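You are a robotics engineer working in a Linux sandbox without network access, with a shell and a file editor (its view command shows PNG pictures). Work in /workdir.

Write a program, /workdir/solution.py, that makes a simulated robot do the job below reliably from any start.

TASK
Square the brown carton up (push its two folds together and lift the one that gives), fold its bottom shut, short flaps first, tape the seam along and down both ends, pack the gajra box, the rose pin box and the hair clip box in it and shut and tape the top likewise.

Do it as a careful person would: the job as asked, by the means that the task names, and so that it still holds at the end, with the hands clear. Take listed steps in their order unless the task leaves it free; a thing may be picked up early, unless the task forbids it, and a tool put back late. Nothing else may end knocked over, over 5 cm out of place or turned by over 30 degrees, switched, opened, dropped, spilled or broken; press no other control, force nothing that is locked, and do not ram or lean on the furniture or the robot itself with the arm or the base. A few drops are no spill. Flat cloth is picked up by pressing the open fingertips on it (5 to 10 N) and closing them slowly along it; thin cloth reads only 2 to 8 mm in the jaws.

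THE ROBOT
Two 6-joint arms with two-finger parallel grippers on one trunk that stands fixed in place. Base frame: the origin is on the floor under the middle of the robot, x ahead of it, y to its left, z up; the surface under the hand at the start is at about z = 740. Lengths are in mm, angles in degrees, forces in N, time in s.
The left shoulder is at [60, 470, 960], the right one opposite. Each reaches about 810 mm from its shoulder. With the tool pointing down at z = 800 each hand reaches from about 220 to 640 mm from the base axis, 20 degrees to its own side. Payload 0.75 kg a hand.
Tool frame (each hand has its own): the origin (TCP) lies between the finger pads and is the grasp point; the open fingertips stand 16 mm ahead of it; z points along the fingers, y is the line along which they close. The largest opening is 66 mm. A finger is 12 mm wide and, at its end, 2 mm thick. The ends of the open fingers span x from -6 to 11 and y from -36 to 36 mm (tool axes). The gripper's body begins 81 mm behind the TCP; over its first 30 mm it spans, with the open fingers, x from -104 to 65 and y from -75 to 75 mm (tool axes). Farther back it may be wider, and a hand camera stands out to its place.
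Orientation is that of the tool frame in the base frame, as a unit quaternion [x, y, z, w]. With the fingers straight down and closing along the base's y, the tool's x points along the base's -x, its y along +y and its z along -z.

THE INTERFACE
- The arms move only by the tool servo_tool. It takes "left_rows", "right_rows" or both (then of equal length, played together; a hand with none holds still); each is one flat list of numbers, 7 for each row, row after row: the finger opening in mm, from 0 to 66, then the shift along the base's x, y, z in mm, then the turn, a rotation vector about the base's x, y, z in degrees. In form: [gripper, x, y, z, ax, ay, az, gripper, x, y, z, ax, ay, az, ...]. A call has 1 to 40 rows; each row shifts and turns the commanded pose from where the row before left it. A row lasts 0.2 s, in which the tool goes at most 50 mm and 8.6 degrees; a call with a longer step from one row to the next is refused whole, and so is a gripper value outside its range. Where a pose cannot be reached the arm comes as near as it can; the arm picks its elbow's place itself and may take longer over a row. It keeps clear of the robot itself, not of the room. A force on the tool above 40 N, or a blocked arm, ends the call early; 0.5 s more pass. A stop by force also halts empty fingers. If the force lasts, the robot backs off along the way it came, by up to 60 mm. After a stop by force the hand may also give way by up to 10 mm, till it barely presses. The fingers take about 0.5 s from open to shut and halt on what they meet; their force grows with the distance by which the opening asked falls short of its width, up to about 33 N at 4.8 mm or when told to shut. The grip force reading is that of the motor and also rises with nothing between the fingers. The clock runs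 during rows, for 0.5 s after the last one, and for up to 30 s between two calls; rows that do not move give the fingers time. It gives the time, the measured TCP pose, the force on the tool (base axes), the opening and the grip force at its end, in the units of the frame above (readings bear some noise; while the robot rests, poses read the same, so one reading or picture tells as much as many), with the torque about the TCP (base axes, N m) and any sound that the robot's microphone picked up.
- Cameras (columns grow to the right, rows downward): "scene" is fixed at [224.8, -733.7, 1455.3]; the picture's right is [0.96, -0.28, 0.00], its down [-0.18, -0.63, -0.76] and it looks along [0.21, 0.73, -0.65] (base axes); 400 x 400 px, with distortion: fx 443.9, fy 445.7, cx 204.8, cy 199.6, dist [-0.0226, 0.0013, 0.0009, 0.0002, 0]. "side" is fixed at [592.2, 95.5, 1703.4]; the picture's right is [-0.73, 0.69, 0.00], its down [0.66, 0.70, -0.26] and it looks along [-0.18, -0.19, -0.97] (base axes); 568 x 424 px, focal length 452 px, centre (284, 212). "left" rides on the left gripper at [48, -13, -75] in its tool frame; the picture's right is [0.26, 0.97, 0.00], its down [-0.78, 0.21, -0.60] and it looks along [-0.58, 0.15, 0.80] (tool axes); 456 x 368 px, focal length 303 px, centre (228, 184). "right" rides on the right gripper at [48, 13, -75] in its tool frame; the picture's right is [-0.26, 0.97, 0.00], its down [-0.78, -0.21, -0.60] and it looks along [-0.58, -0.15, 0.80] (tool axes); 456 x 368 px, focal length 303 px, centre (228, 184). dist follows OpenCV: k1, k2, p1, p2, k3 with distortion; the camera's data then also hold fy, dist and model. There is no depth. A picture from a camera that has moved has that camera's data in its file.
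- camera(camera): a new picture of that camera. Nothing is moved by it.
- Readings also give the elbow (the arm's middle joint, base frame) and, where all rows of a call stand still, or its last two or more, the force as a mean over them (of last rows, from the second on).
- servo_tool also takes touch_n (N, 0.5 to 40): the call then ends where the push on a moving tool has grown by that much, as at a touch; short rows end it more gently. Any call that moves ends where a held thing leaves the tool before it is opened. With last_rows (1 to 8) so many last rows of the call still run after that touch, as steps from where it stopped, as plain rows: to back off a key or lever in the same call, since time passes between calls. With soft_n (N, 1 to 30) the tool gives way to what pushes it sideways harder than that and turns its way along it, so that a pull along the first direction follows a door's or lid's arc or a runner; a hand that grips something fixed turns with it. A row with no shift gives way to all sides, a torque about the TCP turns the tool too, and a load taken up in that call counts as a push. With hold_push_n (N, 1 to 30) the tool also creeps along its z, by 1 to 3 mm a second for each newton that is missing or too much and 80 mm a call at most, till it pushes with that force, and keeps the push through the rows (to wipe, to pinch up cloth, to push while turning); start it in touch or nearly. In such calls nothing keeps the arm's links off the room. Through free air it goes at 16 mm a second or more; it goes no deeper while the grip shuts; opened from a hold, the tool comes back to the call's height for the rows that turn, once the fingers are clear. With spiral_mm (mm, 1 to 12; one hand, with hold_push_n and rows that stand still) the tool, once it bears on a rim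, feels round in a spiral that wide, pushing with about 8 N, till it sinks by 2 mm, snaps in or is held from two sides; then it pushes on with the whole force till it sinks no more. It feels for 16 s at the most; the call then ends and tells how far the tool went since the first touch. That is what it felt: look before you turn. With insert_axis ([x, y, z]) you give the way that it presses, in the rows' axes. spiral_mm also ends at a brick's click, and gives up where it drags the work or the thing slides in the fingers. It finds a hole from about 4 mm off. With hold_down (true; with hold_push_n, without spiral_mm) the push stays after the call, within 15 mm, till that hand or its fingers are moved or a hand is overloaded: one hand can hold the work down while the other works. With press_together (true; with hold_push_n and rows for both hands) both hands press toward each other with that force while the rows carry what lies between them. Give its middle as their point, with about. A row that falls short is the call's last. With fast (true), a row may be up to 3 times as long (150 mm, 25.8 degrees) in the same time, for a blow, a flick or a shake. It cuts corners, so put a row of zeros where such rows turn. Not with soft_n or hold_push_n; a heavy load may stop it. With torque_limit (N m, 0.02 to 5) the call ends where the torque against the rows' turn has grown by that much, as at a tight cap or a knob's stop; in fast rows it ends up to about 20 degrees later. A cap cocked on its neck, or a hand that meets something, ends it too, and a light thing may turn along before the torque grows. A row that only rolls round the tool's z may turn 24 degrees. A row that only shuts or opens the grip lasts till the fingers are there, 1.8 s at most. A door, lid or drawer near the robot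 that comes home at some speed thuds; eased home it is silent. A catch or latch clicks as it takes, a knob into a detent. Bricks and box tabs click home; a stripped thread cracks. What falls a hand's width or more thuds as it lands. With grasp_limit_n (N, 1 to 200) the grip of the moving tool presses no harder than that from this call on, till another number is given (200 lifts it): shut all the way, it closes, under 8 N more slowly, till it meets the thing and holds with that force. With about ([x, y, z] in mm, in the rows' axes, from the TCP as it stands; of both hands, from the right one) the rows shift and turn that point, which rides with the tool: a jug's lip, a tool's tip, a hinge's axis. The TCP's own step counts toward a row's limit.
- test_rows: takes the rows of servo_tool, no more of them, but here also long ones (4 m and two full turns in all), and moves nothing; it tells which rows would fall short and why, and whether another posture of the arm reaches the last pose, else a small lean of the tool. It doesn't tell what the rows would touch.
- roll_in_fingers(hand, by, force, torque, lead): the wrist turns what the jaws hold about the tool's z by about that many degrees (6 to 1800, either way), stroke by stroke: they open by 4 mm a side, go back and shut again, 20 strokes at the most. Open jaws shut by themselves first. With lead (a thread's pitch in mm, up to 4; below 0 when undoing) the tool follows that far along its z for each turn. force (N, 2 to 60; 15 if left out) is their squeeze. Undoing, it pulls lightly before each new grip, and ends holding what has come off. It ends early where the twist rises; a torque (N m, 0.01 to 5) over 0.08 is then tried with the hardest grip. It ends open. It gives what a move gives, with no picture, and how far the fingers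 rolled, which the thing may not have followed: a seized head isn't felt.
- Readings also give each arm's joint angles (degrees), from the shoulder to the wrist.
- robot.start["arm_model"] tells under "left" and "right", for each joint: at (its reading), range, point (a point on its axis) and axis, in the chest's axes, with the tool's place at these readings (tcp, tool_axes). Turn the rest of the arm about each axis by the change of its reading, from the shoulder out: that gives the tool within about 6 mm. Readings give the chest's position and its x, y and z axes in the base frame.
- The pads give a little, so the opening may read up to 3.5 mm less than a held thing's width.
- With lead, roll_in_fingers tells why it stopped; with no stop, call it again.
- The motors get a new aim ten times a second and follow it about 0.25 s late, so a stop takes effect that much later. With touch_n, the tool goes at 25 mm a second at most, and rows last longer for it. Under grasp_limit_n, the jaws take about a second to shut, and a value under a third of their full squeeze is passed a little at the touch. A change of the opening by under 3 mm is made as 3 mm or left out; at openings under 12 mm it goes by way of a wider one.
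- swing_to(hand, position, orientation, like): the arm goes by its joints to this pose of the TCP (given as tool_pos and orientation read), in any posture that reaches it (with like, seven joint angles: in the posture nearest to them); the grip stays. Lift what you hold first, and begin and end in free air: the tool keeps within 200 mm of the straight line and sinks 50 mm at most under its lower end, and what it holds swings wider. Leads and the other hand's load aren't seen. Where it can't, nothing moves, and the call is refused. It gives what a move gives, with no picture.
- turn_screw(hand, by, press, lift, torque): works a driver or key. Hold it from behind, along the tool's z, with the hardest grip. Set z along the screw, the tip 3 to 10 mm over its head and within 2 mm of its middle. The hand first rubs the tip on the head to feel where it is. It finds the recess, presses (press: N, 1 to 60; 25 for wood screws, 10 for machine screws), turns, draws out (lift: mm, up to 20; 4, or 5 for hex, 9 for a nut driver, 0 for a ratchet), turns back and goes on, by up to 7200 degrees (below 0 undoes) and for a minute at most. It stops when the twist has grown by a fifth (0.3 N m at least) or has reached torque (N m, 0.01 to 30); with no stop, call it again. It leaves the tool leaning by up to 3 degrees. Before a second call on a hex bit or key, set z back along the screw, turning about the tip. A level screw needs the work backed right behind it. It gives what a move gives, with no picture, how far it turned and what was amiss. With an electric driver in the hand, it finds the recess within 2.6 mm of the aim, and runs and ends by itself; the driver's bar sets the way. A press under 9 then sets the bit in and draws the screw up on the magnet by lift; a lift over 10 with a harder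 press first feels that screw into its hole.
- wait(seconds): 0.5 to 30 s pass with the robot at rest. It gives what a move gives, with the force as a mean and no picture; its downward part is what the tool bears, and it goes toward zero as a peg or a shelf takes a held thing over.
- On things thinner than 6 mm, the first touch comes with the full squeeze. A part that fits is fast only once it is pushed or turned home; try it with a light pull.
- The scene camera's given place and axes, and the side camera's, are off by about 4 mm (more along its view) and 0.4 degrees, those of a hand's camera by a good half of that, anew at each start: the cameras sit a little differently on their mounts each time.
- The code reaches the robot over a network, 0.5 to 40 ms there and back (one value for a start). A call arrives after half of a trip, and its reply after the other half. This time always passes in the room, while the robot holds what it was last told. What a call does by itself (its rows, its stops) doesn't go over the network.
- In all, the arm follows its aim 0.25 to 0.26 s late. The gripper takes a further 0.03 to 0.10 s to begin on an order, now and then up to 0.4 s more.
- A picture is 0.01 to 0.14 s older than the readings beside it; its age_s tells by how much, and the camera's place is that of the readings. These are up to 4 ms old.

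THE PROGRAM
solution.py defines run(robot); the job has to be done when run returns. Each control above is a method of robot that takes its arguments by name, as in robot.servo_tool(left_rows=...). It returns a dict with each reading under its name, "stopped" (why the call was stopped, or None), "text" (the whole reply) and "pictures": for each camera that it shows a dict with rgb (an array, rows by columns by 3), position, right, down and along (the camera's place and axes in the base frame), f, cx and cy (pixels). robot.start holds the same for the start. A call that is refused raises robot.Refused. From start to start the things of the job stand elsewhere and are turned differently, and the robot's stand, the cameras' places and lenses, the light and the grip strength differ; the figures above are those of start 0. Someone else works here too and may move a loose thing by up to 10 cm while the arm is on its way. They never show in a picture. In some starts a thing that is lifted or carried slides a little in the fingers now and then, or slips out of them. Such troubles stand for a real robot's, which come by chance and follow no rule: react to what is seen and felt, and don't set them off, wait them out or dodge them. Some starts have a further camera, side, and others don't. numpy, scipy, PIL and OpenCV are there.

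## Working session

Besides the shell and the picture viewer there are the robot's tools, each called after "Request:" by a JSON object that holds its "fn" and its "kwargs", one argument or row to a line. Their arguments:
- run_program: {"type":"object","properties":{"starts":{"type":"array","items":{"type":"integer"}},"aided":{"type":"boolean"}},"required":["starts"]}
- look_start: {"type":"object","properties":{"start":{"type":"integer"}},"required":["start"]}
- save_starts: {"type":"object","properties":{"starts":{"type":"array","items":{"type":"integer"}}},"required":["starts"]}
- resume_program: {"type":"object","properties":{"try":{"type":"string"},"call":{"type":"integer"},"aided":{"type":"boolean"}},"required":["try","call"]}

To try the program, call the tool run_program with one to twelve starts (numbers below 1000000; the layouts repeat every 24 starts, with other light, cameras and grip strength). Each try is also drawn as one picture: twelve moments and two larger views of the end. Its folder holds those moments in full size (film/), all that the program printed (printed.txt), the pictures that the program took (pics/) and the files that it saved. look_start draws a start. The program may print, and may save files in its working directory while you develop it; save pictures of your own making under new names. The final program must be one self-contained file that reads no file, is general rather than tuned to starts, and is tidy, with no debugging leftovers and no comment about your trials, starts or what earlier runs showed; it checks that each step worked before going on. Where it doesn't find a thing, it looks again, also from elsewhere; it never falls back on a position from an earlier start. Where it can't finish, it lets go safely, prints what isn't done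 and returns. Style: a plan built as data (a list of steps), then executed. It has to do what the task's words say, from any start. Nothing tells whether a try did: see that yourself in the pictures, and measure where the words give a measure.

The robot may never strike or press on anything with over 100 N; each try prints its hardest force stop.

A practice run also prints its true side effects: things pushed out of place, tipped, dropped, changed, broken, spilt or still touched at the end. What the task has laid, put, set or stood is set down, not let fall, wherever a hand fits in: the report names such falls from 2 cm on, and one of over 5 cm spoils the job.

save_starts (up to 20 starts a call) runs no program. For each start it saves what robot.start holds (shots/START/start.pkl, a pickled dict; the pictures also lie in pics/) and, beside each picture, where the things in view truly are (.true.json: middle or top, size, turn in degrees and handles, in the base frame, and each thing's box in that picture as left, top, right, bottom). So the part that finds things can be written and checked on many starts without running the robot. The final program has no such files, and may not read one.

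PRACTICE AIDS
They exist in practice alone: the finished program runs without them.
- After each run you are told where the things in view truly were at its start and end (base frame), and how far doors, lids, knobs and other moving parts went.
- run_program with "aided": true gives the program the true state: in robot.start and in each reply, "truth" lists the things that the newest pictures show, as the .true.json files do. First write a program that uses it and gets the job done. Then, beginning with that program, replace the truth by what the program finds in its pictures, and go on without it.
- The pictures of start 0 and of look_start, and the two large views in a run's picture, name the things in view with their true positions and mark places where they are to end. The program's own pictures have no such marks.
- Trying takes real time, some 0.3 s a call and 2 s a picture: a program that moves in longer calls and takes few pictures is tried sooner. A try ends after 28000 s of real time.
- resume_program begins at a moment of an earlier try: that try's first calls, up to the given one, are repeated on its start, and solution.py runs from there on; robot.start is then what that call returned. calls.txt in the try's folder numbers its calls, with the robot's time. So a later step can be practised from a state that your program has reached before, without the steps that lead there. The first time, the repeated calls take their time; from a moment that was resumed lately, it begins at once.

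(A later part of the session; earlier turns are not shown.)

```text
truly, at the end (base frame, mm): brown carton middle [348.0, -88.0, 787.0], turned 162.0 degrees; red tape gun middle [417.0, -480.0, 769.0], turned 6.0 degrees; silk kerchief middle [413.0, -691.0, 765.0], its own corners [[305.0, -710.0, 804.0], [325.0, -595.0, 740.0], [553.0, -729.0, 741.0], [463.0, -815.0, 776.0]], 27% lying open
truly, parts that move: brown carton left bottom flap turns from 90 (shut) to 0 (open) degrees: 0 at the start, 0 to 135 on the way, 89.7 at the end; brown carton front bottom flap turns from 90 (shut) to 0 (open) degrees: 0 at the start, 0 to 90.4 on the way, 90 at the end; brown carton left wall turns from 90 (shut) to 0 (open) degrees: 2 at the start, 2 to 135 on the way, 89.7 at the end; brown carton back bottom flap turns from 90 (shut) to 0 (open) degrees: 0 at the start, -1.4 to 90.4 on the way, 90 at the end; brown carton left top flap turns from 90 (shut) to 0 (open) degrees: 0 at the start, 0 to 129.2 on the way, 90 at the end; brown carton back wall turns from 90 (shut) to 0 (open) degrees: 178 at the start, 45 to 178 on the way, 90.3 at the end; brown carton front top flap turns from 90 (shut) to 0 (open) degrees: 0 at the start, -5.2 to 90.3 on the way, 90.2 at the end; brown carton back top flap turns from 90 (shut) to 0 (open) degrees: 0 at the start, -114 to 90.4 on the way, 90.3 at the end
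Trying to shut and tape the bottom: the tape does not stick to the seam.
Trying to shut and tape the top: stopped in row 8 (right hand): the held thing left the tool.
The carton is packed and taped shut.

start 148: the program ran to its end; ended at 1871 s after 844 calls; force stops 0; side effects: none; picture: runs/140_start148/film.png
truly, at the start (base frame, mm): brown carton middle [439.0, -140.0, 742.0], turned -88.0 degrees; gajra box middle [303.0, 68.0, 758.0], turned 88.0 degrees; brown carton inside top [400.0, -141.0, 813.0], turned -88.0 degrees; rose pin box middle [416.0, 136.0, 755.0], turned -105.0 degrees; hair clip box middle [506.0, 98.0, 757.0], turned -107.0 degrees; brown carton back wall middle [445.0, -279.0, 751.0], turned to 178.0 degrees (shut 90.0, open 0.0); brown carton back bottom flap middle [364.0, -283.0, 751.0], turned to 0.0 degrees (shut 90.0, open 0.0); brown carton front bottom flap middle [358.0, -143.0, 742.0], turned to 0.0 degrees (shut 90.0, open 0.0); brown carton right wall middle [446.0, -310.0, 744.0], turned to 2.0 degrees (shut 90.0, open 0.0); brown carton left wall middle [438.0, -109.0, 748.0], turned to 2.0 degrees (shut 90.0, open 0.0); brown carton right bottom flap middle [369.0, -313.0, 744.0], turned to -0.0 degrees (shut 90.0, open 0.0); brown carton left bottom flap middle [361.0, -113.0, 748.0], turned to 0.0 degrees (shut 90.0, open 0.0); brown carton back top flap middle [526.0, -276.0, 751.0], turned to -0.0 degrees (shut 90.0, open 0.0); brown carton front top flap middle [520.0, -136.0, 742.0], turned to 0.0 degrees (shut 90.0, open 0.0); brown carton right top flap middle [524.0, -306.0, 744.0], turned to -0.0 degrees (shut 90.0, open 0.0); brown carton left top flap middle [515.0, -106.0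, 748.0], turned to 0.0 degrees (shut 90.0, open 0.0)
truly, at the end (base frame, mm): brown carton middle [345.0, -87.0, 787.0], turned 162.0 degrees; silk kerchief middle [413.0, -691.0, 765.0], its own corners [[305.0, -710.0, 803.0], [325.0, -595.0, 740.0], [553.0, -729.0, 741.0], [463.0, -815.0, 776.0]], 27% lying open; red tape gun middle [443.0, -505.0, 769.0], turned 5.0 degrees; brown carton back top flap middle [378.0, 16.0, 833.0], turned to 90.3 degrees (shut 90.0, open 0.0); brown carton back wall middle [389.0, 50.0, 787.0], turned to 90.1 degrees (shut 90.0, open 0.0); brown carton right top flap middle [304.0, 2.0, 829.0], turned to 90.0 degrees (shut 90.0, open 0.0)
truly, parts that move: brown carton back wall turns from 90 (shut) to 0 (open) degrees: 178 at the start, 45 to 178 on the way, 90.1 at the end; brown carton back bottom flap turns from 90 (shut) to 0 (open) degrees: 0 at the start, -2.4 to 90.4 on the way, 90 at the end; brown carton front bottom flap turns from 90 (shut) to 0 (open) degrees: 0 at the start, -0.3 to 90.3 on the way, 90 at the end; brown carton right wall turns from 90 (shut) to 0 (open) degrees: 2 at the start, 2 to 135 on the way, 89.9 at the end; brown carton left wall turns from 90 (shut) to 0 (open) degrees: 2 at the start, 2 to 135 on the way, 89.9 at the end; brown carton right bottom flap turns from 90 (shut) to 0 (open) degrees: -0 at the start, -0 to 137.3 on the way, 89.9 at the end; brown carton left bottom flap turns from 90 (shut) to 0 (open) degrees: 0 at the start, -0.3 to 135.3 on the way, 89.7 at the end; brown carton back top flap turns from 90 (shut) to 0 (open) degrees: -0 at the start, -113.8 to 90.4 on the way, 90.3 at the end
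Trying to shut and tape the bottom: the tape does not stick to the wall.
Trying to shut and tape the top: stopped in row 13 (right hand): the held thing left the tool.
The carton is packed and taped shut.

start 149: the program ran to its end; ended at 1413 s after 621 calls; force stops 0; side effects: none; picture: runs/140_start149/film.png
truly, at the start (base frame, mm): gajra box middle [353.0, 4.0, 758.0], turned -86.0 degrees; brown carton inside top [403.0, -216.0, 813.0], turned -90.0 degrees; rose pin box middle [453.0, 4.0, 755.0], turned -95.0 degrees; hair clip box middle [595.0, -95.0, 757.0], turned 84.0 degrees; brown carton back bottom flap middle [362.0, -356.0, 751.0], turned to 0.0 degrees (shut 90.0, open 0.0); brown carton front bottom flap middle [362.0, -216.0, 742.0], turned to 0.0 degrees (shut 90.0, open 0.0); brown carton left bottom flap middle [366.0, -186.0, 748.0], turned to 0.0 degrees (shut 90.0, open 0.0); brown carton right bottom flap middle [366.0, -386.0, 744.0], turned to -0.0 degrees (shut 90.0, open 0.0); brown carton back wall middle [443.0, -356.0, 751.0], turned to 178.0 degrees (shut 90.0, open 0.0); brown carton left wall middle [443.0, -186.0, 748.0], turned to 2.0 degrees (shut 90.0, open 0.0); brown carton right wall middle [443.0, -386.0, 744.0], turned to 2.0 degrees (shut 90.0, open 0.0); brown carton back top flap middle [524.0, -356.0, 751.0], turned to 0.0 degrees (shut 90.0, open 0.0); brown carton left top flap middle [520.0, -186.0, 748.0], turned to 0.0 degrees (shut 90.0, open 0.0); brown carton front top flap middle [524.0, -216.0, 742.0], turned to 0.0 degrees (shut 90.0, open 0.0); brown carton right top flap middle [520.0, -386.0, 744.0], turned to -0.0 degrees (shut 90.0, open 0.0)
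truly, at the end (base frame, mm): brown carton middle [353.0, -120.0, 787.0], turned 161.0 degrees; red tape gun middle [482.0, -590.0, 769.0], turned 1.0 degrees; brown carton front top flap middle [364.0, -86.0, 833.0], turned to 90.2 degrees (shut 90.0, open 0.0)
truly, parts that move: brown carton back bottom flap turns from 90 (shut) to 0 (open) degrees: 0 at the start, -4.2 to 90.4 on the way, 90 at the end; brown carton front bottom flap turns from 90 (shut) to 0 (open) degrees: 0 at the start, 0 to 90.3 on the way, 90 at the end; brown carton left bottom flap turns from 90 (shut) to 0 (open) degrees: 0 at the start, -0.2 to 137.1 on the way, 89.7 at the end; brown carton right bottom flap turns from 90 (shut) to 0 (open) degrees: -0 at the start, -0 to 134 on the way, 89.7 at the end; brown carton back wall turns from 90 (shut) to 0 (open) degrees: 178 at the start, 45 to 178 on the way, 90.4 at the end; brown carton left wall turns from 90 (shut) to 0 (open) degrees: 2 at the start, 2 to 135 on the way, 89.6 at the end; brown carton right wall turns from 90 (shut) to 0 (open) degrees: 2 at the start, 2 to 135 on the way, 89.6 at the end; brown carton back top flap turns from 90 (shut) to 0 (open) degrees: 0 at the start, -113 to 90.3 on the way, 90.3 at the end
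The carton is packed and taped shut.

start 150: the program ran to its end; ended at 1751 s after 787 calls; force stops 0; side effects: none; picture: runs/140_start150/film.png
truly, at the start (base frame, mm): brown carton middle [366.0, -62.0, 742.0], turned -60.0 degrees; gajra box middle [390.0, 175.0, 758.0], turned 152.0 degrees; brown carton inside top [332.0, -82.0, 813.0], turned -60.0 degrees; rose pin box middle [699.0, 173.0, 755.0], turned -49.0 degrees; hair clip box middle [523.0, 90.0, 757.0], turned 48.0 degrees; brown carton back wall middle [437.0, -183.0, 751.0], turned to 178.0 degrees (shut 90.0, open 0.0); brown carton back bottom flap middle [366.0, -224.0, 751.0], turned to 0.0 degrees (shut 90.0, open 0.0); brown carton front bottom flap middle [296.0, -103.0, 742.0], turned to 0.0 degrees (shut 90.0, open 0.0); brown carton back top flap middle [507.0, -142.0, 751.0], turned to 0.0 degrees (shut 90.0, open 0.0); brown carton left wall middle [351.0, -36.0, 748.0], turned to 2.0 degrees (shut 90.0, open 0.0); brown carton left bottom flap middle [284.0, -75.0, 748.0], turned to 0.0 degrees (shut 90.0, open 0.0); brown carton front top flap middle [436.0, -21.0, 742.0], turned to 0.0 degrees (shut 90.0, open 0.0); brown carton left top flap middle [418.0, 3.0, 748.0], turned to 0.0 degrees (shut 90.0, open 0.0); red tape gun middle [441.0, -394.0, 769.0], turned -1.0 degrees; carton leaflet middle [734.0, -148.0, 873.0], turned -92.0 degrees
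truly, at the end (base frame, mm): brown carton middle [366.0, -90.0, 787.0], turned 165.0 degrees; red tape gun middle [473.0, -396.0, 769.0], turned -3.0 degrees; silk kerchief middle [463.0, -641.0, 765.0], its own corners [[355.0, -660.0, 804.0], [375.0, -545.0, 740.0], [603.0, -679.0, 741.0], [513.0, -765.0, 776.0]], 27% lying open
truly, parts that move: brown carton back wall turns from 90 (shut) to 0 (open) degrees: 178 at the start, 45 to 178 on the way, 90.4 at the end; brown carton back bottom flap turns from 90 (shut) to 0 (open) degrees: 0 at the start, -0.6 to 90.4 on the way, 90 at the end; brown carton front bottom flap turns from 90 (shut) to 0 (open) degrees: 0 at the start, -0.3 to 90.4 on the way, 90 at the end; brown carton back top flap turns from 90 (shut) to 0 (open) degrees: 0 at the start, -116.1 to 90.3 on the way, 90.3 at the end; brown carton left wall turns from 90 (shut) to 0 (open) degrees: 2 at the start, 2 to 135 on the way, 89.6 at the end; brown carton left bottom flap turns from 90 (shut) to 0 (open) degrees: 0 at the start, 0 to 130 on the way, 89.7 at the end; brown carton front top flap turns from 90 (shut) to 0 (open) degrees: 0 at the start, -0.6 to 90.3 on the way, 90.3 at the end; brown carton left top flap turns from 90 (shut) to 0 (open) degrees: 0 at the start, 0 to 124.2 on the way, 90 at the end
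Trying to square the carton up: the carton did not open.
Trying to square the carton up: the carton did not open.
Trying to square the carton up: the carton did not open.
Trying to square the carton up: the carton did not open.
The carton is packed and taped shut.

start 151: the program ran to its end; ended at 1379 s after 626 calls; force stops 0; side effects: none; picture: runs/140_start151/film.png
truly, at the start (base frame, mm): brown carton middle [407.0, -83.0, 742.0], turned -70.0 degrees; gajra box middle [349.0, 160.0, 758.0], turned -168.0 degrees; brown carton inside top [370.0, -97.0, 813.0], turned -70.0 degrees; rose pin box middle [494.0, 107.0, 755.0], turned 159.0 degrees; hair clip box middle [644.0, 159.0, 757.0], turned -176.0 degrees; brown carton back wall middle [456.0, -215.0, 751.0], turned to 178.0 degrees (shut 90.0, open 0.0); brown carton back bottom flap middle [379.0, -243.0, 751.0], turned to 0.0 degrees (shut 90.0, open 0.0); brown carton back top flap middle [532.0, -186.0, 751.0], turned to 0.0 degrees (shut 90.0, open 0.0); red tape gun middle [446.0, -442.0, 769.0], turned -2.0 degrees; brown carton front bottom flap middle [331.0, -112.0, 742.0], turned to 0.0 degrees (shut 90.0, open 0.0); brown carton left wall middle [396.0, -55.0, 748.0], turned to 2.0 degrees (shut 90.0, open 0.0); brown carton left bottom flap middle [324.0, -82.0, 748.0], turned to 0.0 degrees (shut 90.0, open 0.0); brown carton front top flap middle [483.0, -55.0, 742.0], turned to 0.0 degrees (shut 90.0, open 0.0); brown carton left top flap middle [469.0, -28.0, 748.0], turned to 0.0 degrees (shut 90.0, open 0.0); carton leaflet middle [709.0, -131.0, 873.0], turned -84.0 degrees; silk kerchief middle [463.0, -641.0, 765.0], its own corners [[355.0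, -660.0, 804.0], [375.0, -545.0, 740.0], [603.0, -679.0, 741.0], [513.0, -765.0, 776.0]], 27% lying open
truly, at the end (base frame, mm): brown carton middle [355.0, -85.0, 787.0], turned 161.0 degrees; red tape gun middle [456.0, -449.0, 769.0], turned -10.0 degrees; silk kerchief middle [463.0, -641.0, 765.0], its own corners [[355.0, -660.0, 804.0], [375.0, -545.0, 740.0], [603.0, -679.0, 741.0], [513.0, -765.0, 776.0]], 27% lying open; brown carton back top flap middle [391.0, 17.0, 833.0], turned to 90.3 degrees (shut 90.0, open 0.0); brown carton back wall middle [403.0, 51.0, 787.0], turned to 90.1 degrees (shut 90.0, open 0.0); brown carton right top flap middle [317.0, 5.0, 829.0], turned to 90.0 degrees (shut 90.0, open 0.0)
truly, parts that move: brown carton back wall turns from 90 (shut) to 0 (open) degrees: 178 at the start, 45 to 178 on the way, 90.1 at the end; brown carton back bottom flap turns from 90 (shut) to 0 (open) degrees: 0 at the start, -0.1 to 90.4 on the way, 90 at the end; brown carton back top flap turns from 90 (shut) to 0 (open) degrees: 0 at the start, -113.2 to 90.4 on the way, 90.3 at the end; brown carton front bottom flap turns from 90 (shut) to 0 (open) degrees: 0 at the start, -0.8 to 90.4 on the way, 90 at the end; brown carton left wall turns from 90 (shut) to 0 (open) degrees: 2 at the start, 2 to 135 on the way, 89.9 at the end; brown carton left bottom flap turns from 90 (shut) to 0 (open) degrees: 0 at the start, 0 to 134.5 on the way, 89.7 at the end; brown carton front top flap turns from 90 (shut) to 0 (open) degrees: 0 at the start, -0.6 to 90.3 on the way, 90.2 at the end; brown carton left top flap turns from 90 (shut) to 0 (open) degrees: 0 at the start, 0 to 126.9 on the way, 90 at the end
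Trying to pack the hair clip box: stopped in row 8 (right hand): the held thing left the tool.
The carton is packed and taped shut.

start 152: the program ran to its end; ended at 1613 s after 696 calls; force stops 0; side effects: none; picture: runs/140_start152/film.png
truly, at the start (base frame, mm): brown carton middle [393.0, -116.0, 742.0], turned -90.0 degrees; gajra box middle [303.0, 104.0, 758.0], turned -86.0 degrees; brown carton inside top [353.0, -116.0, 813.0], turned -90.0 degrees; rose pin box middle [423.0, 45.0, 755.0], turned -91.0 degrees; hair clip box middle [591.0, 103.0, 757.0], turned 123.0 degrees; brown carton left bottom flap middle [316.0, -86.0, 748.0], turned to 0.0 degrees (shut 90.0, open 0.0); brown carton front bottom flap middle [312.0, -116.0, 742.0], turned to 0.0 degrees (shut 90.0, open 0.0); brown carton left wall middle [393.0, -86.0, 748.0], turned to 2.0 degrees (shut 90.0, open 0.0); brown carton back bottom flap middle [312.0, -256.0, 751.0], turned to 0.0 degrees (shut 90.0, open 0.0); brown carton back wall middle [393.0, -256.0, 751.0], turned to 178.0 degrees (shut 90.0, open 0.0); brown carton right bottom flap middle [316.0, -286.0, 744.0], turned to -0.0 degrees (shut 90.0, open 0.0); brown carton left top flap middle [470.0, -86.0, 748.0], turned to 0.0 degrees (shut 90.0, open 0.0); brown carton front top flap middle [474.0, -116.0, 742.0], turned to 0.0 degrees (shut 90.0, open 0.0); brown carton right wall middle [393.0, -286.0, 744.0], turned to 2.0 degrees (shut 90.0, open 0.0); brown carton back top flap middle [474.0, -256.0, 751.0], turned to 0.0 degrees (shut 90.0, open 0.0); brown carton right top flap middle [470.0, -286.0, 744.0], turned to -0.0 degrees (shut 90.0, open 0.0)
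truly, at the end (base frame, mm): brown carton middle [352.0, -89.0, 787.0], turned 159.0 degrees; silk kerchief middle [413.0, -691.0, 765.0], its own corners [[305.0, -710.0, 804.0], [325.0, -595.0, 740.0], [553.0, -729.0, 741.0], [463.0, -815.0, 776.0]], 27% lying open; red tape gun middle [418.0, -487.0, 769.0], turned 6.0 degrees; brown carton back top flap middle [388.0, 13.0, 833.0], turned to 90.3 degrees (shut 90.0, open 0.0); brown carton right top flap middle [315.0, 3.0, 829.0], turned to 90.0 degrees (shut 90.0, open 0.0); brown carton back wall middle [400.0, 46.0, 787.0], turned to 91.4 degrees (shut 90.0, open 0.0)
truly, parts that move: brown carton left bottom flap turns from 90 (shut) to 0 (open) degrees: 0 at the start, -0.3 to 136.4 on the way, 89.7 at the end; brown carton front bottom flap turns from 90 (shut) to 0 (open) degrees: 0 at the start, -0.3 to 90.4 on the way, 90 at the end; brown carton left wall turns from 90 (shut) to 0 (open) degrees: 2 at the start, 2 to 135 on the way, 88.6 at the end; brown carton back bottom flap turns from 90 (shut) to 0 (open) degrees: 0 at the start, -2.6 to 90.4 on the way, 90 at the end; brown carton back wall turns from 90 (shut) to 0 (open) degrees: 178 at the start, 45 to 178 on the way, 91.4 at the end; brown carton right bottom flap turns from 90 (shut) to 0 (open) degrees: -0 at the start, -0 to 139.5 on the way, 89.7 at the end; brown carton left top flap turns from 90 (shut) to 0 (open) degrees: 0 at the start, 0 to 129.1 on the way, 90 at the end; brown carton front top flap turns from 90 (shut) to 0 (open) degrees: 0 at the start, -1.1 to 90.4 on the way, 90.3 at the end
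Trying to shut and tape the top: the gun has slipped or caught on the carton.
The carton is packed and taped shut.

start 153: the program ran to its end; ended at 1762 s after 781 calls; force stops 0; side effects: none; picture: runs/140_start153/film.png
truly, at the start (base frame, mm): brown carton middle [424.0, -131.0, 742.0], turned -102.0 degrees; gajra box middle [384.0, 162.0, 758.0], turned -173.0 degrees; brown carton inside top [386.0, -123.0, 813.0], turned -102.0 degrees; rose pin box middle [500.0, 32.0, 755.0], turned -174.0 degrees; hair clip box middle [626.0, 151.0, 757.0], turned -68.0 degrees; brown carton left bottom flap middle [355.0, -85.0, 748.0], turned to 0.0 degrees (shut 90.0, open 0.0); brown carton front bottom flap middle [345.0, -114.0, 742.0], turned to 0.0 degrees (shut 90.0, open 0.0); brown carton left wall middle [431.0, -102.0, 748.0], turned to 2.0 degrees (shut 90.0, open 0.0); brown carton back bottom flap middle [315.0, -250.0, 751.0], turned to 0.0 degrees (shut 90.0, open 0.0); brown carton back wall middle [394.0, -268.0, 751.0], turned to 178.0 degrees (shut 90.0, open 0.0); brown carton right bottom flap middle [312.0, -280.0, 744.0], turned to -0.0 degrees (shut 90.0, open 0.0); brown carton left top flap middle [506.0, -118.0, 748.0], turned to 0.0 degrees (shut 90.0, open 0.0); brown carton right wall middle [388.0, -297.0, 744.0], turned to 2.0 degrees (shut 90.0, open 0.0); brown carton front top flap middle [504.0, -149.0, 742.0], turned to 0.0 degrees (shut 90.0, open 0.0); brown carton back top flap middle [474.0, -285.0, 751.0], turned to 0.0 degrees (shut 90.0, open 0.0); brown carton right top flap middle [463.0, -314.0, 744.0], turned to -0.0 degrees (shut 90.0, open 0.0)
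truly, at the end (base frame, mm): brown carton middle [354.0, -84.0, 787.0], turned 160.0 degrees; silk kerchief middle [463.0, -691.0, 765.0], its own corners [[355.0, -710.0, 804.0], [375.0, -595.0, 740.0], [603.0, -729.0, 741.0], [513.0, -815.0, 776.0]], 27% lying open; red tape gun middle [457.0, -469.0, 769.0], turned -14.0 degrees; brown carton back top flap middle [390.0, 17.0, 833.0], turned to 90.3 degrees (shut 90.0, open 0.0); brown carton back wall middle [402.0, 51.0, 787.0], turned to 90.2 degrees (shut 90.0, open 0.0); brown carton right top flap middle [316.0, 6.0, 829.0], turned to 90.0 degrees (shut 90.0, open 0.0)
truly, parts that move: brown carton left bottom flap turns from 90 (shut) to 0 (open) degrees: 0 at the start, -0.3 to 133.9 on the way, 89.7 at the end; brown carton front bottom flap turns from 90 (shut) to 0 (open) degrees: 0 at the start, 0 to 90.4 on the way, 90 at the end; brown carton left wall turns from 90 (shut) to 0 (open) degrees: 2 at the start, 2 to 135 on the way, 89.8 at the end; brown carton back bottom flap turns from 90 (shut) to 0 (open) degrees: 0 at the start, -2.1 to 90.4 on the way, 90 at the end; brown carton back wall turns from 90 (shut) to 0 (open) degrees: 178 at the start, 45 to 178 on the way, 90.2 at the end; brown carton right bottom flap turns from 90 (shut) to 0 (open) degrees: -0 at the start, -0 to 129.7 on the way, 89.7 at the end; brown carton left top flap turns from 90 (shut) to 0 (open) degrees: 0 at the start, -0.2 to 129.4 on the way, 90 at the end; brown carton right wall turns from 90 (shut) to 0 (open) degrees: 2 at the start, 2 to 135 on the way, 89.8 at the end
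Trying to shut and tape the top: the tape does not stick to the seam.
The carton is packed and taped shut.

start 166: the program ran to its end; ended at 1613 s after 710 calls; force stops 9, the hardest at 53 N; side effects: none; picture: runs/140_start166/film.png
truly, at the start (base frame, mm): gajra box middle [305.0, 95.0, 758.0], turned -77.0 degrees; brown carton inside top [427.0, -109.0, 813.0], turned -105.0 degrees; rose pin box middle [610.0, 108.0, 755.0], turned -94.0 degrees; hair clip box middle [431.0, 88.0, 757.0], turned 60.0 degrees; brown carton back wall middle [429.0, -254.0, 751.0], turned to 178.0 degrees (shut 90.0, open 0.0); brown carton right wall middle [421.0, -284.0, 744.0], turned to 2.0 degrees (shut 90.0, open 0.0); brown carton back bottom flap middle [350.0, -233.0, 751.0], turned to 0.0 degrees (shut 90.0, open 0.0); brown carton right bottom flap middle [346.0, -263.0, 744.0], turned to -0.0 degrees (shut 90.0, open 0.0); brown carton back top flap middle [508.0, -275.0, 751.0], turned to 0.0 degrees (shut 90.0, open 0.0); brown carton right top flap middle [496.0, -303.0, 744.0], turned to -0.0 degrees (shut 90.0, open 0.0); brown carton front bottom flap middle [387.0, -98.0, 742.0], turned to 0.0 degrees (shut 90.0, open 0.0); brown carton left wall middle [473.0, -90.0, 748.0], turned to 2.0 degrees (shut 90.0, open 0.0); brown carton left bottom flap middle [398.0, -70.0, 748.0], turned to 0.0 degrees (shut 90.0, open 0.0); brown carton front top flap middle [544.0, -140.0, 742.0], turned to 0.0 degrees (shut 90.0, open 0.0); brown carton left top flap middle [548.0, -110.0, 748.0], turned to 0.0 degrees (shut 90.0, open 0.0); red tape gun middle [411.0, -492.0, 769.0], turned 8.0 degrees
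truly, at the end (base frame, mm): brown carton middle [320.0, -92.0, 856.0], turned -19.0 degrees; gajra box middle [279.0, 190.0, 758.0], turned 1.0 degrees; brown carton inside top [344.0, -25.0, 896.0], turned -19.0 degrees; rose pin box middle [610.0, 108.0, 755.0], turned -94.0 degrees; hair clip box middle [401.0, 190.0, 757.0], turned 0.0 degrees; red tape gun middle [502.0, -436.0, 769.0], turned 113.0 degrees; brown carton front bottom flap middle [332.0, -59.0, 902.0], turned to 90.2 degrees (shut 90.0, open 0.0); brown carton right bottom flap middle [408.0, -46.0, 898.0], turned to 90.0 degrees (shut 90.0, open 0.0); brown carton back wall middle [370.0, 43.0, 856.0], turned to 91.0 degrees (shut 90.0, open 0.0); brown carton front top flap middle [320.0, -92.0, 775.0], turned to -0.0 degrees (shut 90.0, open 0.0); brown carton right wall middle [441.0, -58.0, 856.0], turned to 89.0 degrees (shut 90.0, open 0.0); brown carton left bottom flap middle [283.0, -4.0, 898.0], turned to 90.0 degrees (shut 90.0, open 0.0); brown carton back bottom flap middle [358.0, 9.0, 902.0], turned to 90.3 degrees (shut 90.0, open 0.0); brown carton left wall middle [249.0, 9.0, 856.0], turned to 89.0 degrees (shut 90.0, open 0.0); silk kerchief middle [413.0, -691.0, 765.0], its own corners [[305.0, -710.0, 804.0], [325.0, -595.0, 740.0], [553.0, -729.0, 741.0], [463.0, -815.0, 776.0]], 27% lying open
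truly, parts that move: brown carton back wall turns from 90 (shut) to 0 (open) degrees: 178 at the start, 45 to 178 on the way, 91 at the end; brown carton right wall turns from 90 (shut) to 0 (open) degrees: 2 at the start, 2 to 135 on the way, 89 at the end; brown carton back bottom flap turns from 90 (shut) to 0 (open) degrees: 0 at the start, -2.7 to 90.4 on the way, 90.3 at the end; brown carton right bottom flap turns from 90 (shut) to 0 (open) degrees: -0 at the start, -0.4 to 135.5 on the way, 90 at the end; brown carton back top flap turns from 90 (shut) to 0 (open) degrees: 0 at the start, 0 to 5 on the way, 2.9 at the end; brown carton right top flap turns from 90 (shut) to 0 (open) degrees: -0 at the start, -0 to 0.2 on the way, 0.1 at the end; brown carton front bottom flap turns from 90 (shut) to 0 (open) degrees: 0 at the start, -1.1 to 90.4 on the way, 90.2 at the end; brown carton left wall turns from 90 (shut) to 0 (open) degrees: 2 at the start, 2 to 135 on the way, 89 at the end
Trying to shut and tape the bottom: stopped in row 14 (right hand): the held thing left the tool.
Trying to shut and tape the bottom: stopped in row 4 (right hand): the force on the tool passed its limit at 46 N (the readings are from after the stop).
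Trying to shut and tape the bottom: stopped in row 4 (right hand): the force on the tool passed its limit at 47 N (the readings are from after the stop).
Trying to shut and tape the bottom: stopped in row 4 (right hand): the force on the tool passed its limit at 48 N (the readings are from after the stop).
Trying to shut and tape the bottom: stopped in row 4 (right hand): the force on the tool passed its limit at 44 N (the readings are from after the stop).
Trying to shut and tape the bottom: stopped in row 6 (right hand): the force on the tool passed its limit at 44 N (the readings are from after the stop).
Trying to shut and tape the bottom: stopped in row 5 (right hand): the force on the tool passed its limit at 51 N (the readings are from after the stop).
Trying to shut and tape the bottom: stopped in row 6 (right hand): the force on the tool passed its limit at 53 N (the readings are from after the stop).
Trying to shut and tape the bottom: stopped in row 5 (right hand): the force on the tool passed its limit at 48 N (the readings are from after the stop).
Trying to shut and tape the bottom: stopped in row 6 (right hand): the force on the tool passed its limit at 49 N (the readings are from after the stop).
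Trying to shut and tape the bottom: the tape does not stick to the seam.
Trying to shut and tape the bottom: the tape does not stick to the wall.
The right hand did not get clear: stopped in row 31 (right hand): the held thing left the tool.
Not done: shut and tape the bottom; turn the carton over; make room for the hand; pack the gajra box; pack the rose pin box; pack the hair clip box; shut and tape the top.

start 167: the program ran to its end; ended at 1469 s after 638 calls; force stops 0; side effects: none; picture: runs/140_start167/film.png
truly, at the start (base frame, mm): brown carton middle [468.0, -66.0, 742.0], turned -102.0 degrees; gajra box middle [343.0, 144.0, 758.0], turned 130.0 degrees; brown carton inside top [430.0, -57.0, 813.0], turned -102.0 degrees; rose pin box middle [463.0, 199.0, 755.0], turned -84.0 degrees; hair clip box middle [646.0, 166.0, 757.0], turned 138.0 degrees; brown carton back bottom flap middle [359.0, -185.0, 751.0], turned to 0.0 degrees (shut 90.0, open 0.0); brown carton right bottom flap middle [357.0, -216.0, 744.0], turned to -0.0 degrees (shut 90.0, open 0.0); brown carton back wall middle [439.0, -203.0, 751.0], turned to 178.0 degrees (shut 90.0, open 0.0); brown carton front bottom flap middle [389.0, -49.0, 742.0], turned to 0.0 degrees (shut 90.0, open 0.0); brown carton left bottom flap middle [399.0, -20.0, 748.0], turned to 0.0 degrees (shut 90.0, open 0.0); brown carton right wall middle [432.0, -232.0, 744.0], turned to 2.0 degrees (shut 90.0, open 0.0); brown carton left wall middle [475.0, -36.0, 748.0], turned to 2.0 degrees (shut 90.0, open 0.0); brown carton back top flap middle [518.0, -220.0, 751.0], turned to 0.0 degrees (shut 90.0, open 0.0); brown carton right top flap middle [508.0, -248.0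, 744.0], turned to -0.0 degrees (shut 90.0, open 0.0); brown carton front top flap middle [548.0, -83.0, 742.0], turned to 0.0 degrees (shut 90.0, open 0.0); brown carton left top flap middle [550.0, -53.0, 748.0], turned to 0.0 degrees (shut 90.0, open 0.0)
truly, at the end (base frame, mm): brown carton middle [352.0, -86.0, 787.0], turned 161.0 degrees; silk kerchief middle [463.0, -641.0, 765.0], its own corners [[355.0, -660.0, 804.0], [375.0, -545.0, 740.0], [603.0, -679.0, 741.0], [513.0, -765.0, 776.0]], 27% lying open; red tape gun middle [460.0, -461.0, 769.0], turned -13.0 degrees; brown carton back top flap middle [387.0, 17.0, 833.0], turned to 90.3 degrees (shut 90.0, open 0.0); brown carton back wall middle [398.0, 50.0, 787.0], turned to 90.3 degrees (shut 90.0, open 0.0); brown carton right top flap middle [312.0, 4.0, 829.0], turned to 90.0 degrees (shut 90.0, open 0.0)
truly, parts that move: brown carton back bottom flap turns from 90 (shut) to 0 (open) degrees: 0 at the start, -1.3 to 90.4 on the way, 90 at the end; brown carton right bottom flap turns from 90 (shut) to 0 (open) degrees: -0 at the start, -0 to 131.7 on the way, 89.7 at the end; brown carton back wall turns from 90 (shut) to 0 (open) degrees: 178 at the start, 45 to 178 on the way, 90.3 at the end; brown carton front bottom flap turns from 90 (shut) to 0 (open) degrees: 0 at the start, 0 to 90.4 on the way, 90 at the end; brown carton left bottom flap turns from 90 (shut) to 0 (open) degrees: 0 at the start, -0.3 to 136.1 on the way, 89.7 at the end; brown carton right wall turns from 90 (shut) to 0 (open) degrees: 2 at the start, 2 to 135 on the way, 89.7 at the end; brown carton left wall turns from 90 (shut) to 0 (open) degrees: 2 at the start, 2 to 135 on the way, 89.7 at the end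; brown carton back top flap turns from 90 (shut) to 0 (open) degrees: 0 at the start, -113.6 to 90.4 on the way, 90.3 at the end
Trying to pack the gajra box: neither hand gets at the gajra box.
The carton is packed and taped shut.
```

```bash
cd /workdir && python3 t60.py 140 m.png 144 145 146 147 148 149; python3 t60.py 140 m2.png 150 151 152 153 167; python3 t61.py 140 m3.png 144 145 146 147 148 149 150 151 152 153 167; cat t60.py; wc -l src/*; ls runs/140_start166 runs/140_start166/pics | head -30
```

```text
144 [342, 668]
145 [384, 703]
146 [311, 789]
147 [437, 798]
148 [493, 877]
149 [324, 651]
150 [473, 822]
151 [314, 654]
152 [332, 726]
153 [373, 813]
167 [306, 666]
#!/usr/bin/env python3
"""t60.py RUN out starts... : the pictures of each tape check of a final build"""
import sys,glob,os,cv2,json,numpy as np
run,out=sys.argv[1],sys.argv[2]
rows=[]
def proj(j,p):
    d=np.array(p)-np.array(j['position']); z=d@np.array(j['along'])
    return j['cx']+j['f']*(d@np.array(j['right']))/z, j['cy']+j['f']*(d@np.array(j['down']))/z, j['f']/z
for s in sys.argv[3:]:
    d=f'runs/{run}_start{s}/pics'
    fs=sorted(glob.glob(d+'/*.png'),key=lambda f:int(os.path.basename(f).split('_')[0]))
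    names=[(int(os.path.basename(f).split('_')[0]),os.path.basename(f)[:-4].split('_')[1],f) for f in fs]
    pairs=[k for k in range(len(names)-1) if names[k][1]==names[k+1][1]=='right' and names[k][0]>100 and names[k+1][0]-names[k][0]<=6]
    pairs=[k for k in pairs if k-1 not in pairs]
    print(s,[names[k][0] for k in pairs])
    row=[]
    for k in pairs:
        # the steeper fixed camera
        best=None
        for m in (k-1,k-2):
            j=json.load(open(names[m][2][:-4]+'.json'))
            if best is None or j['along'][2]<best[0]['along'][2]: best=(j,names[m][2])
        j,f=best
        u,v,sc=proj(j,(375,-25,830))
        r=int(160*sc)
        im=cv2.getRectSubPix(cv2.imread(f),(2*r,2*r),(float(u),float(v)))
        im=cv2.resize(im,(230,230),interpolation=cv2.INTER_CUBIC)
        cv2.putText(im,f'{s}/{names[k][0]}',(4,16),0,0.55,(0,255,255),2)
        row.append(im)
        for m in (k,k+1):
            im=cv2.imread(names[m][2])
            row.append(cv2.resize(im,(285,230),interpolation=cv2.INTER_AREA))
    for i in range(0,len(row),6): rows.append(np.hstack(row[i:i+6]))
W=max(r.shape[1] for r in rows)
cv2.imwrite(out,np.vstack([np.pad(r,((0,0),(0,W-r.shape[1]),(0,0))) for r in rows]))
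   337 src/core.py
   183 src/dev.py
   367 src/eyes.py
    10 src/head.py
  1161 src/job.py
    43 src/main.py
   125 src/moves.py
   231 src/shapes.py
  2457 total
runs/140_start166:
calls.txt
film
film.png
pics
printed.txt
solution.py

runs/140_start166/pics:
000_left.json
000_left.png
000_right.json
000_right.png
000_scene.json
000_scene.png
000_side.json
000_side.png
004_side.json
004_side.png
005_scene.json
005_scene.png
008_left.json
008_left.png
010_right.json
010_right.png
011_side.json
011_side.png
012_scene.json
012_scene.png
014_left.json
```

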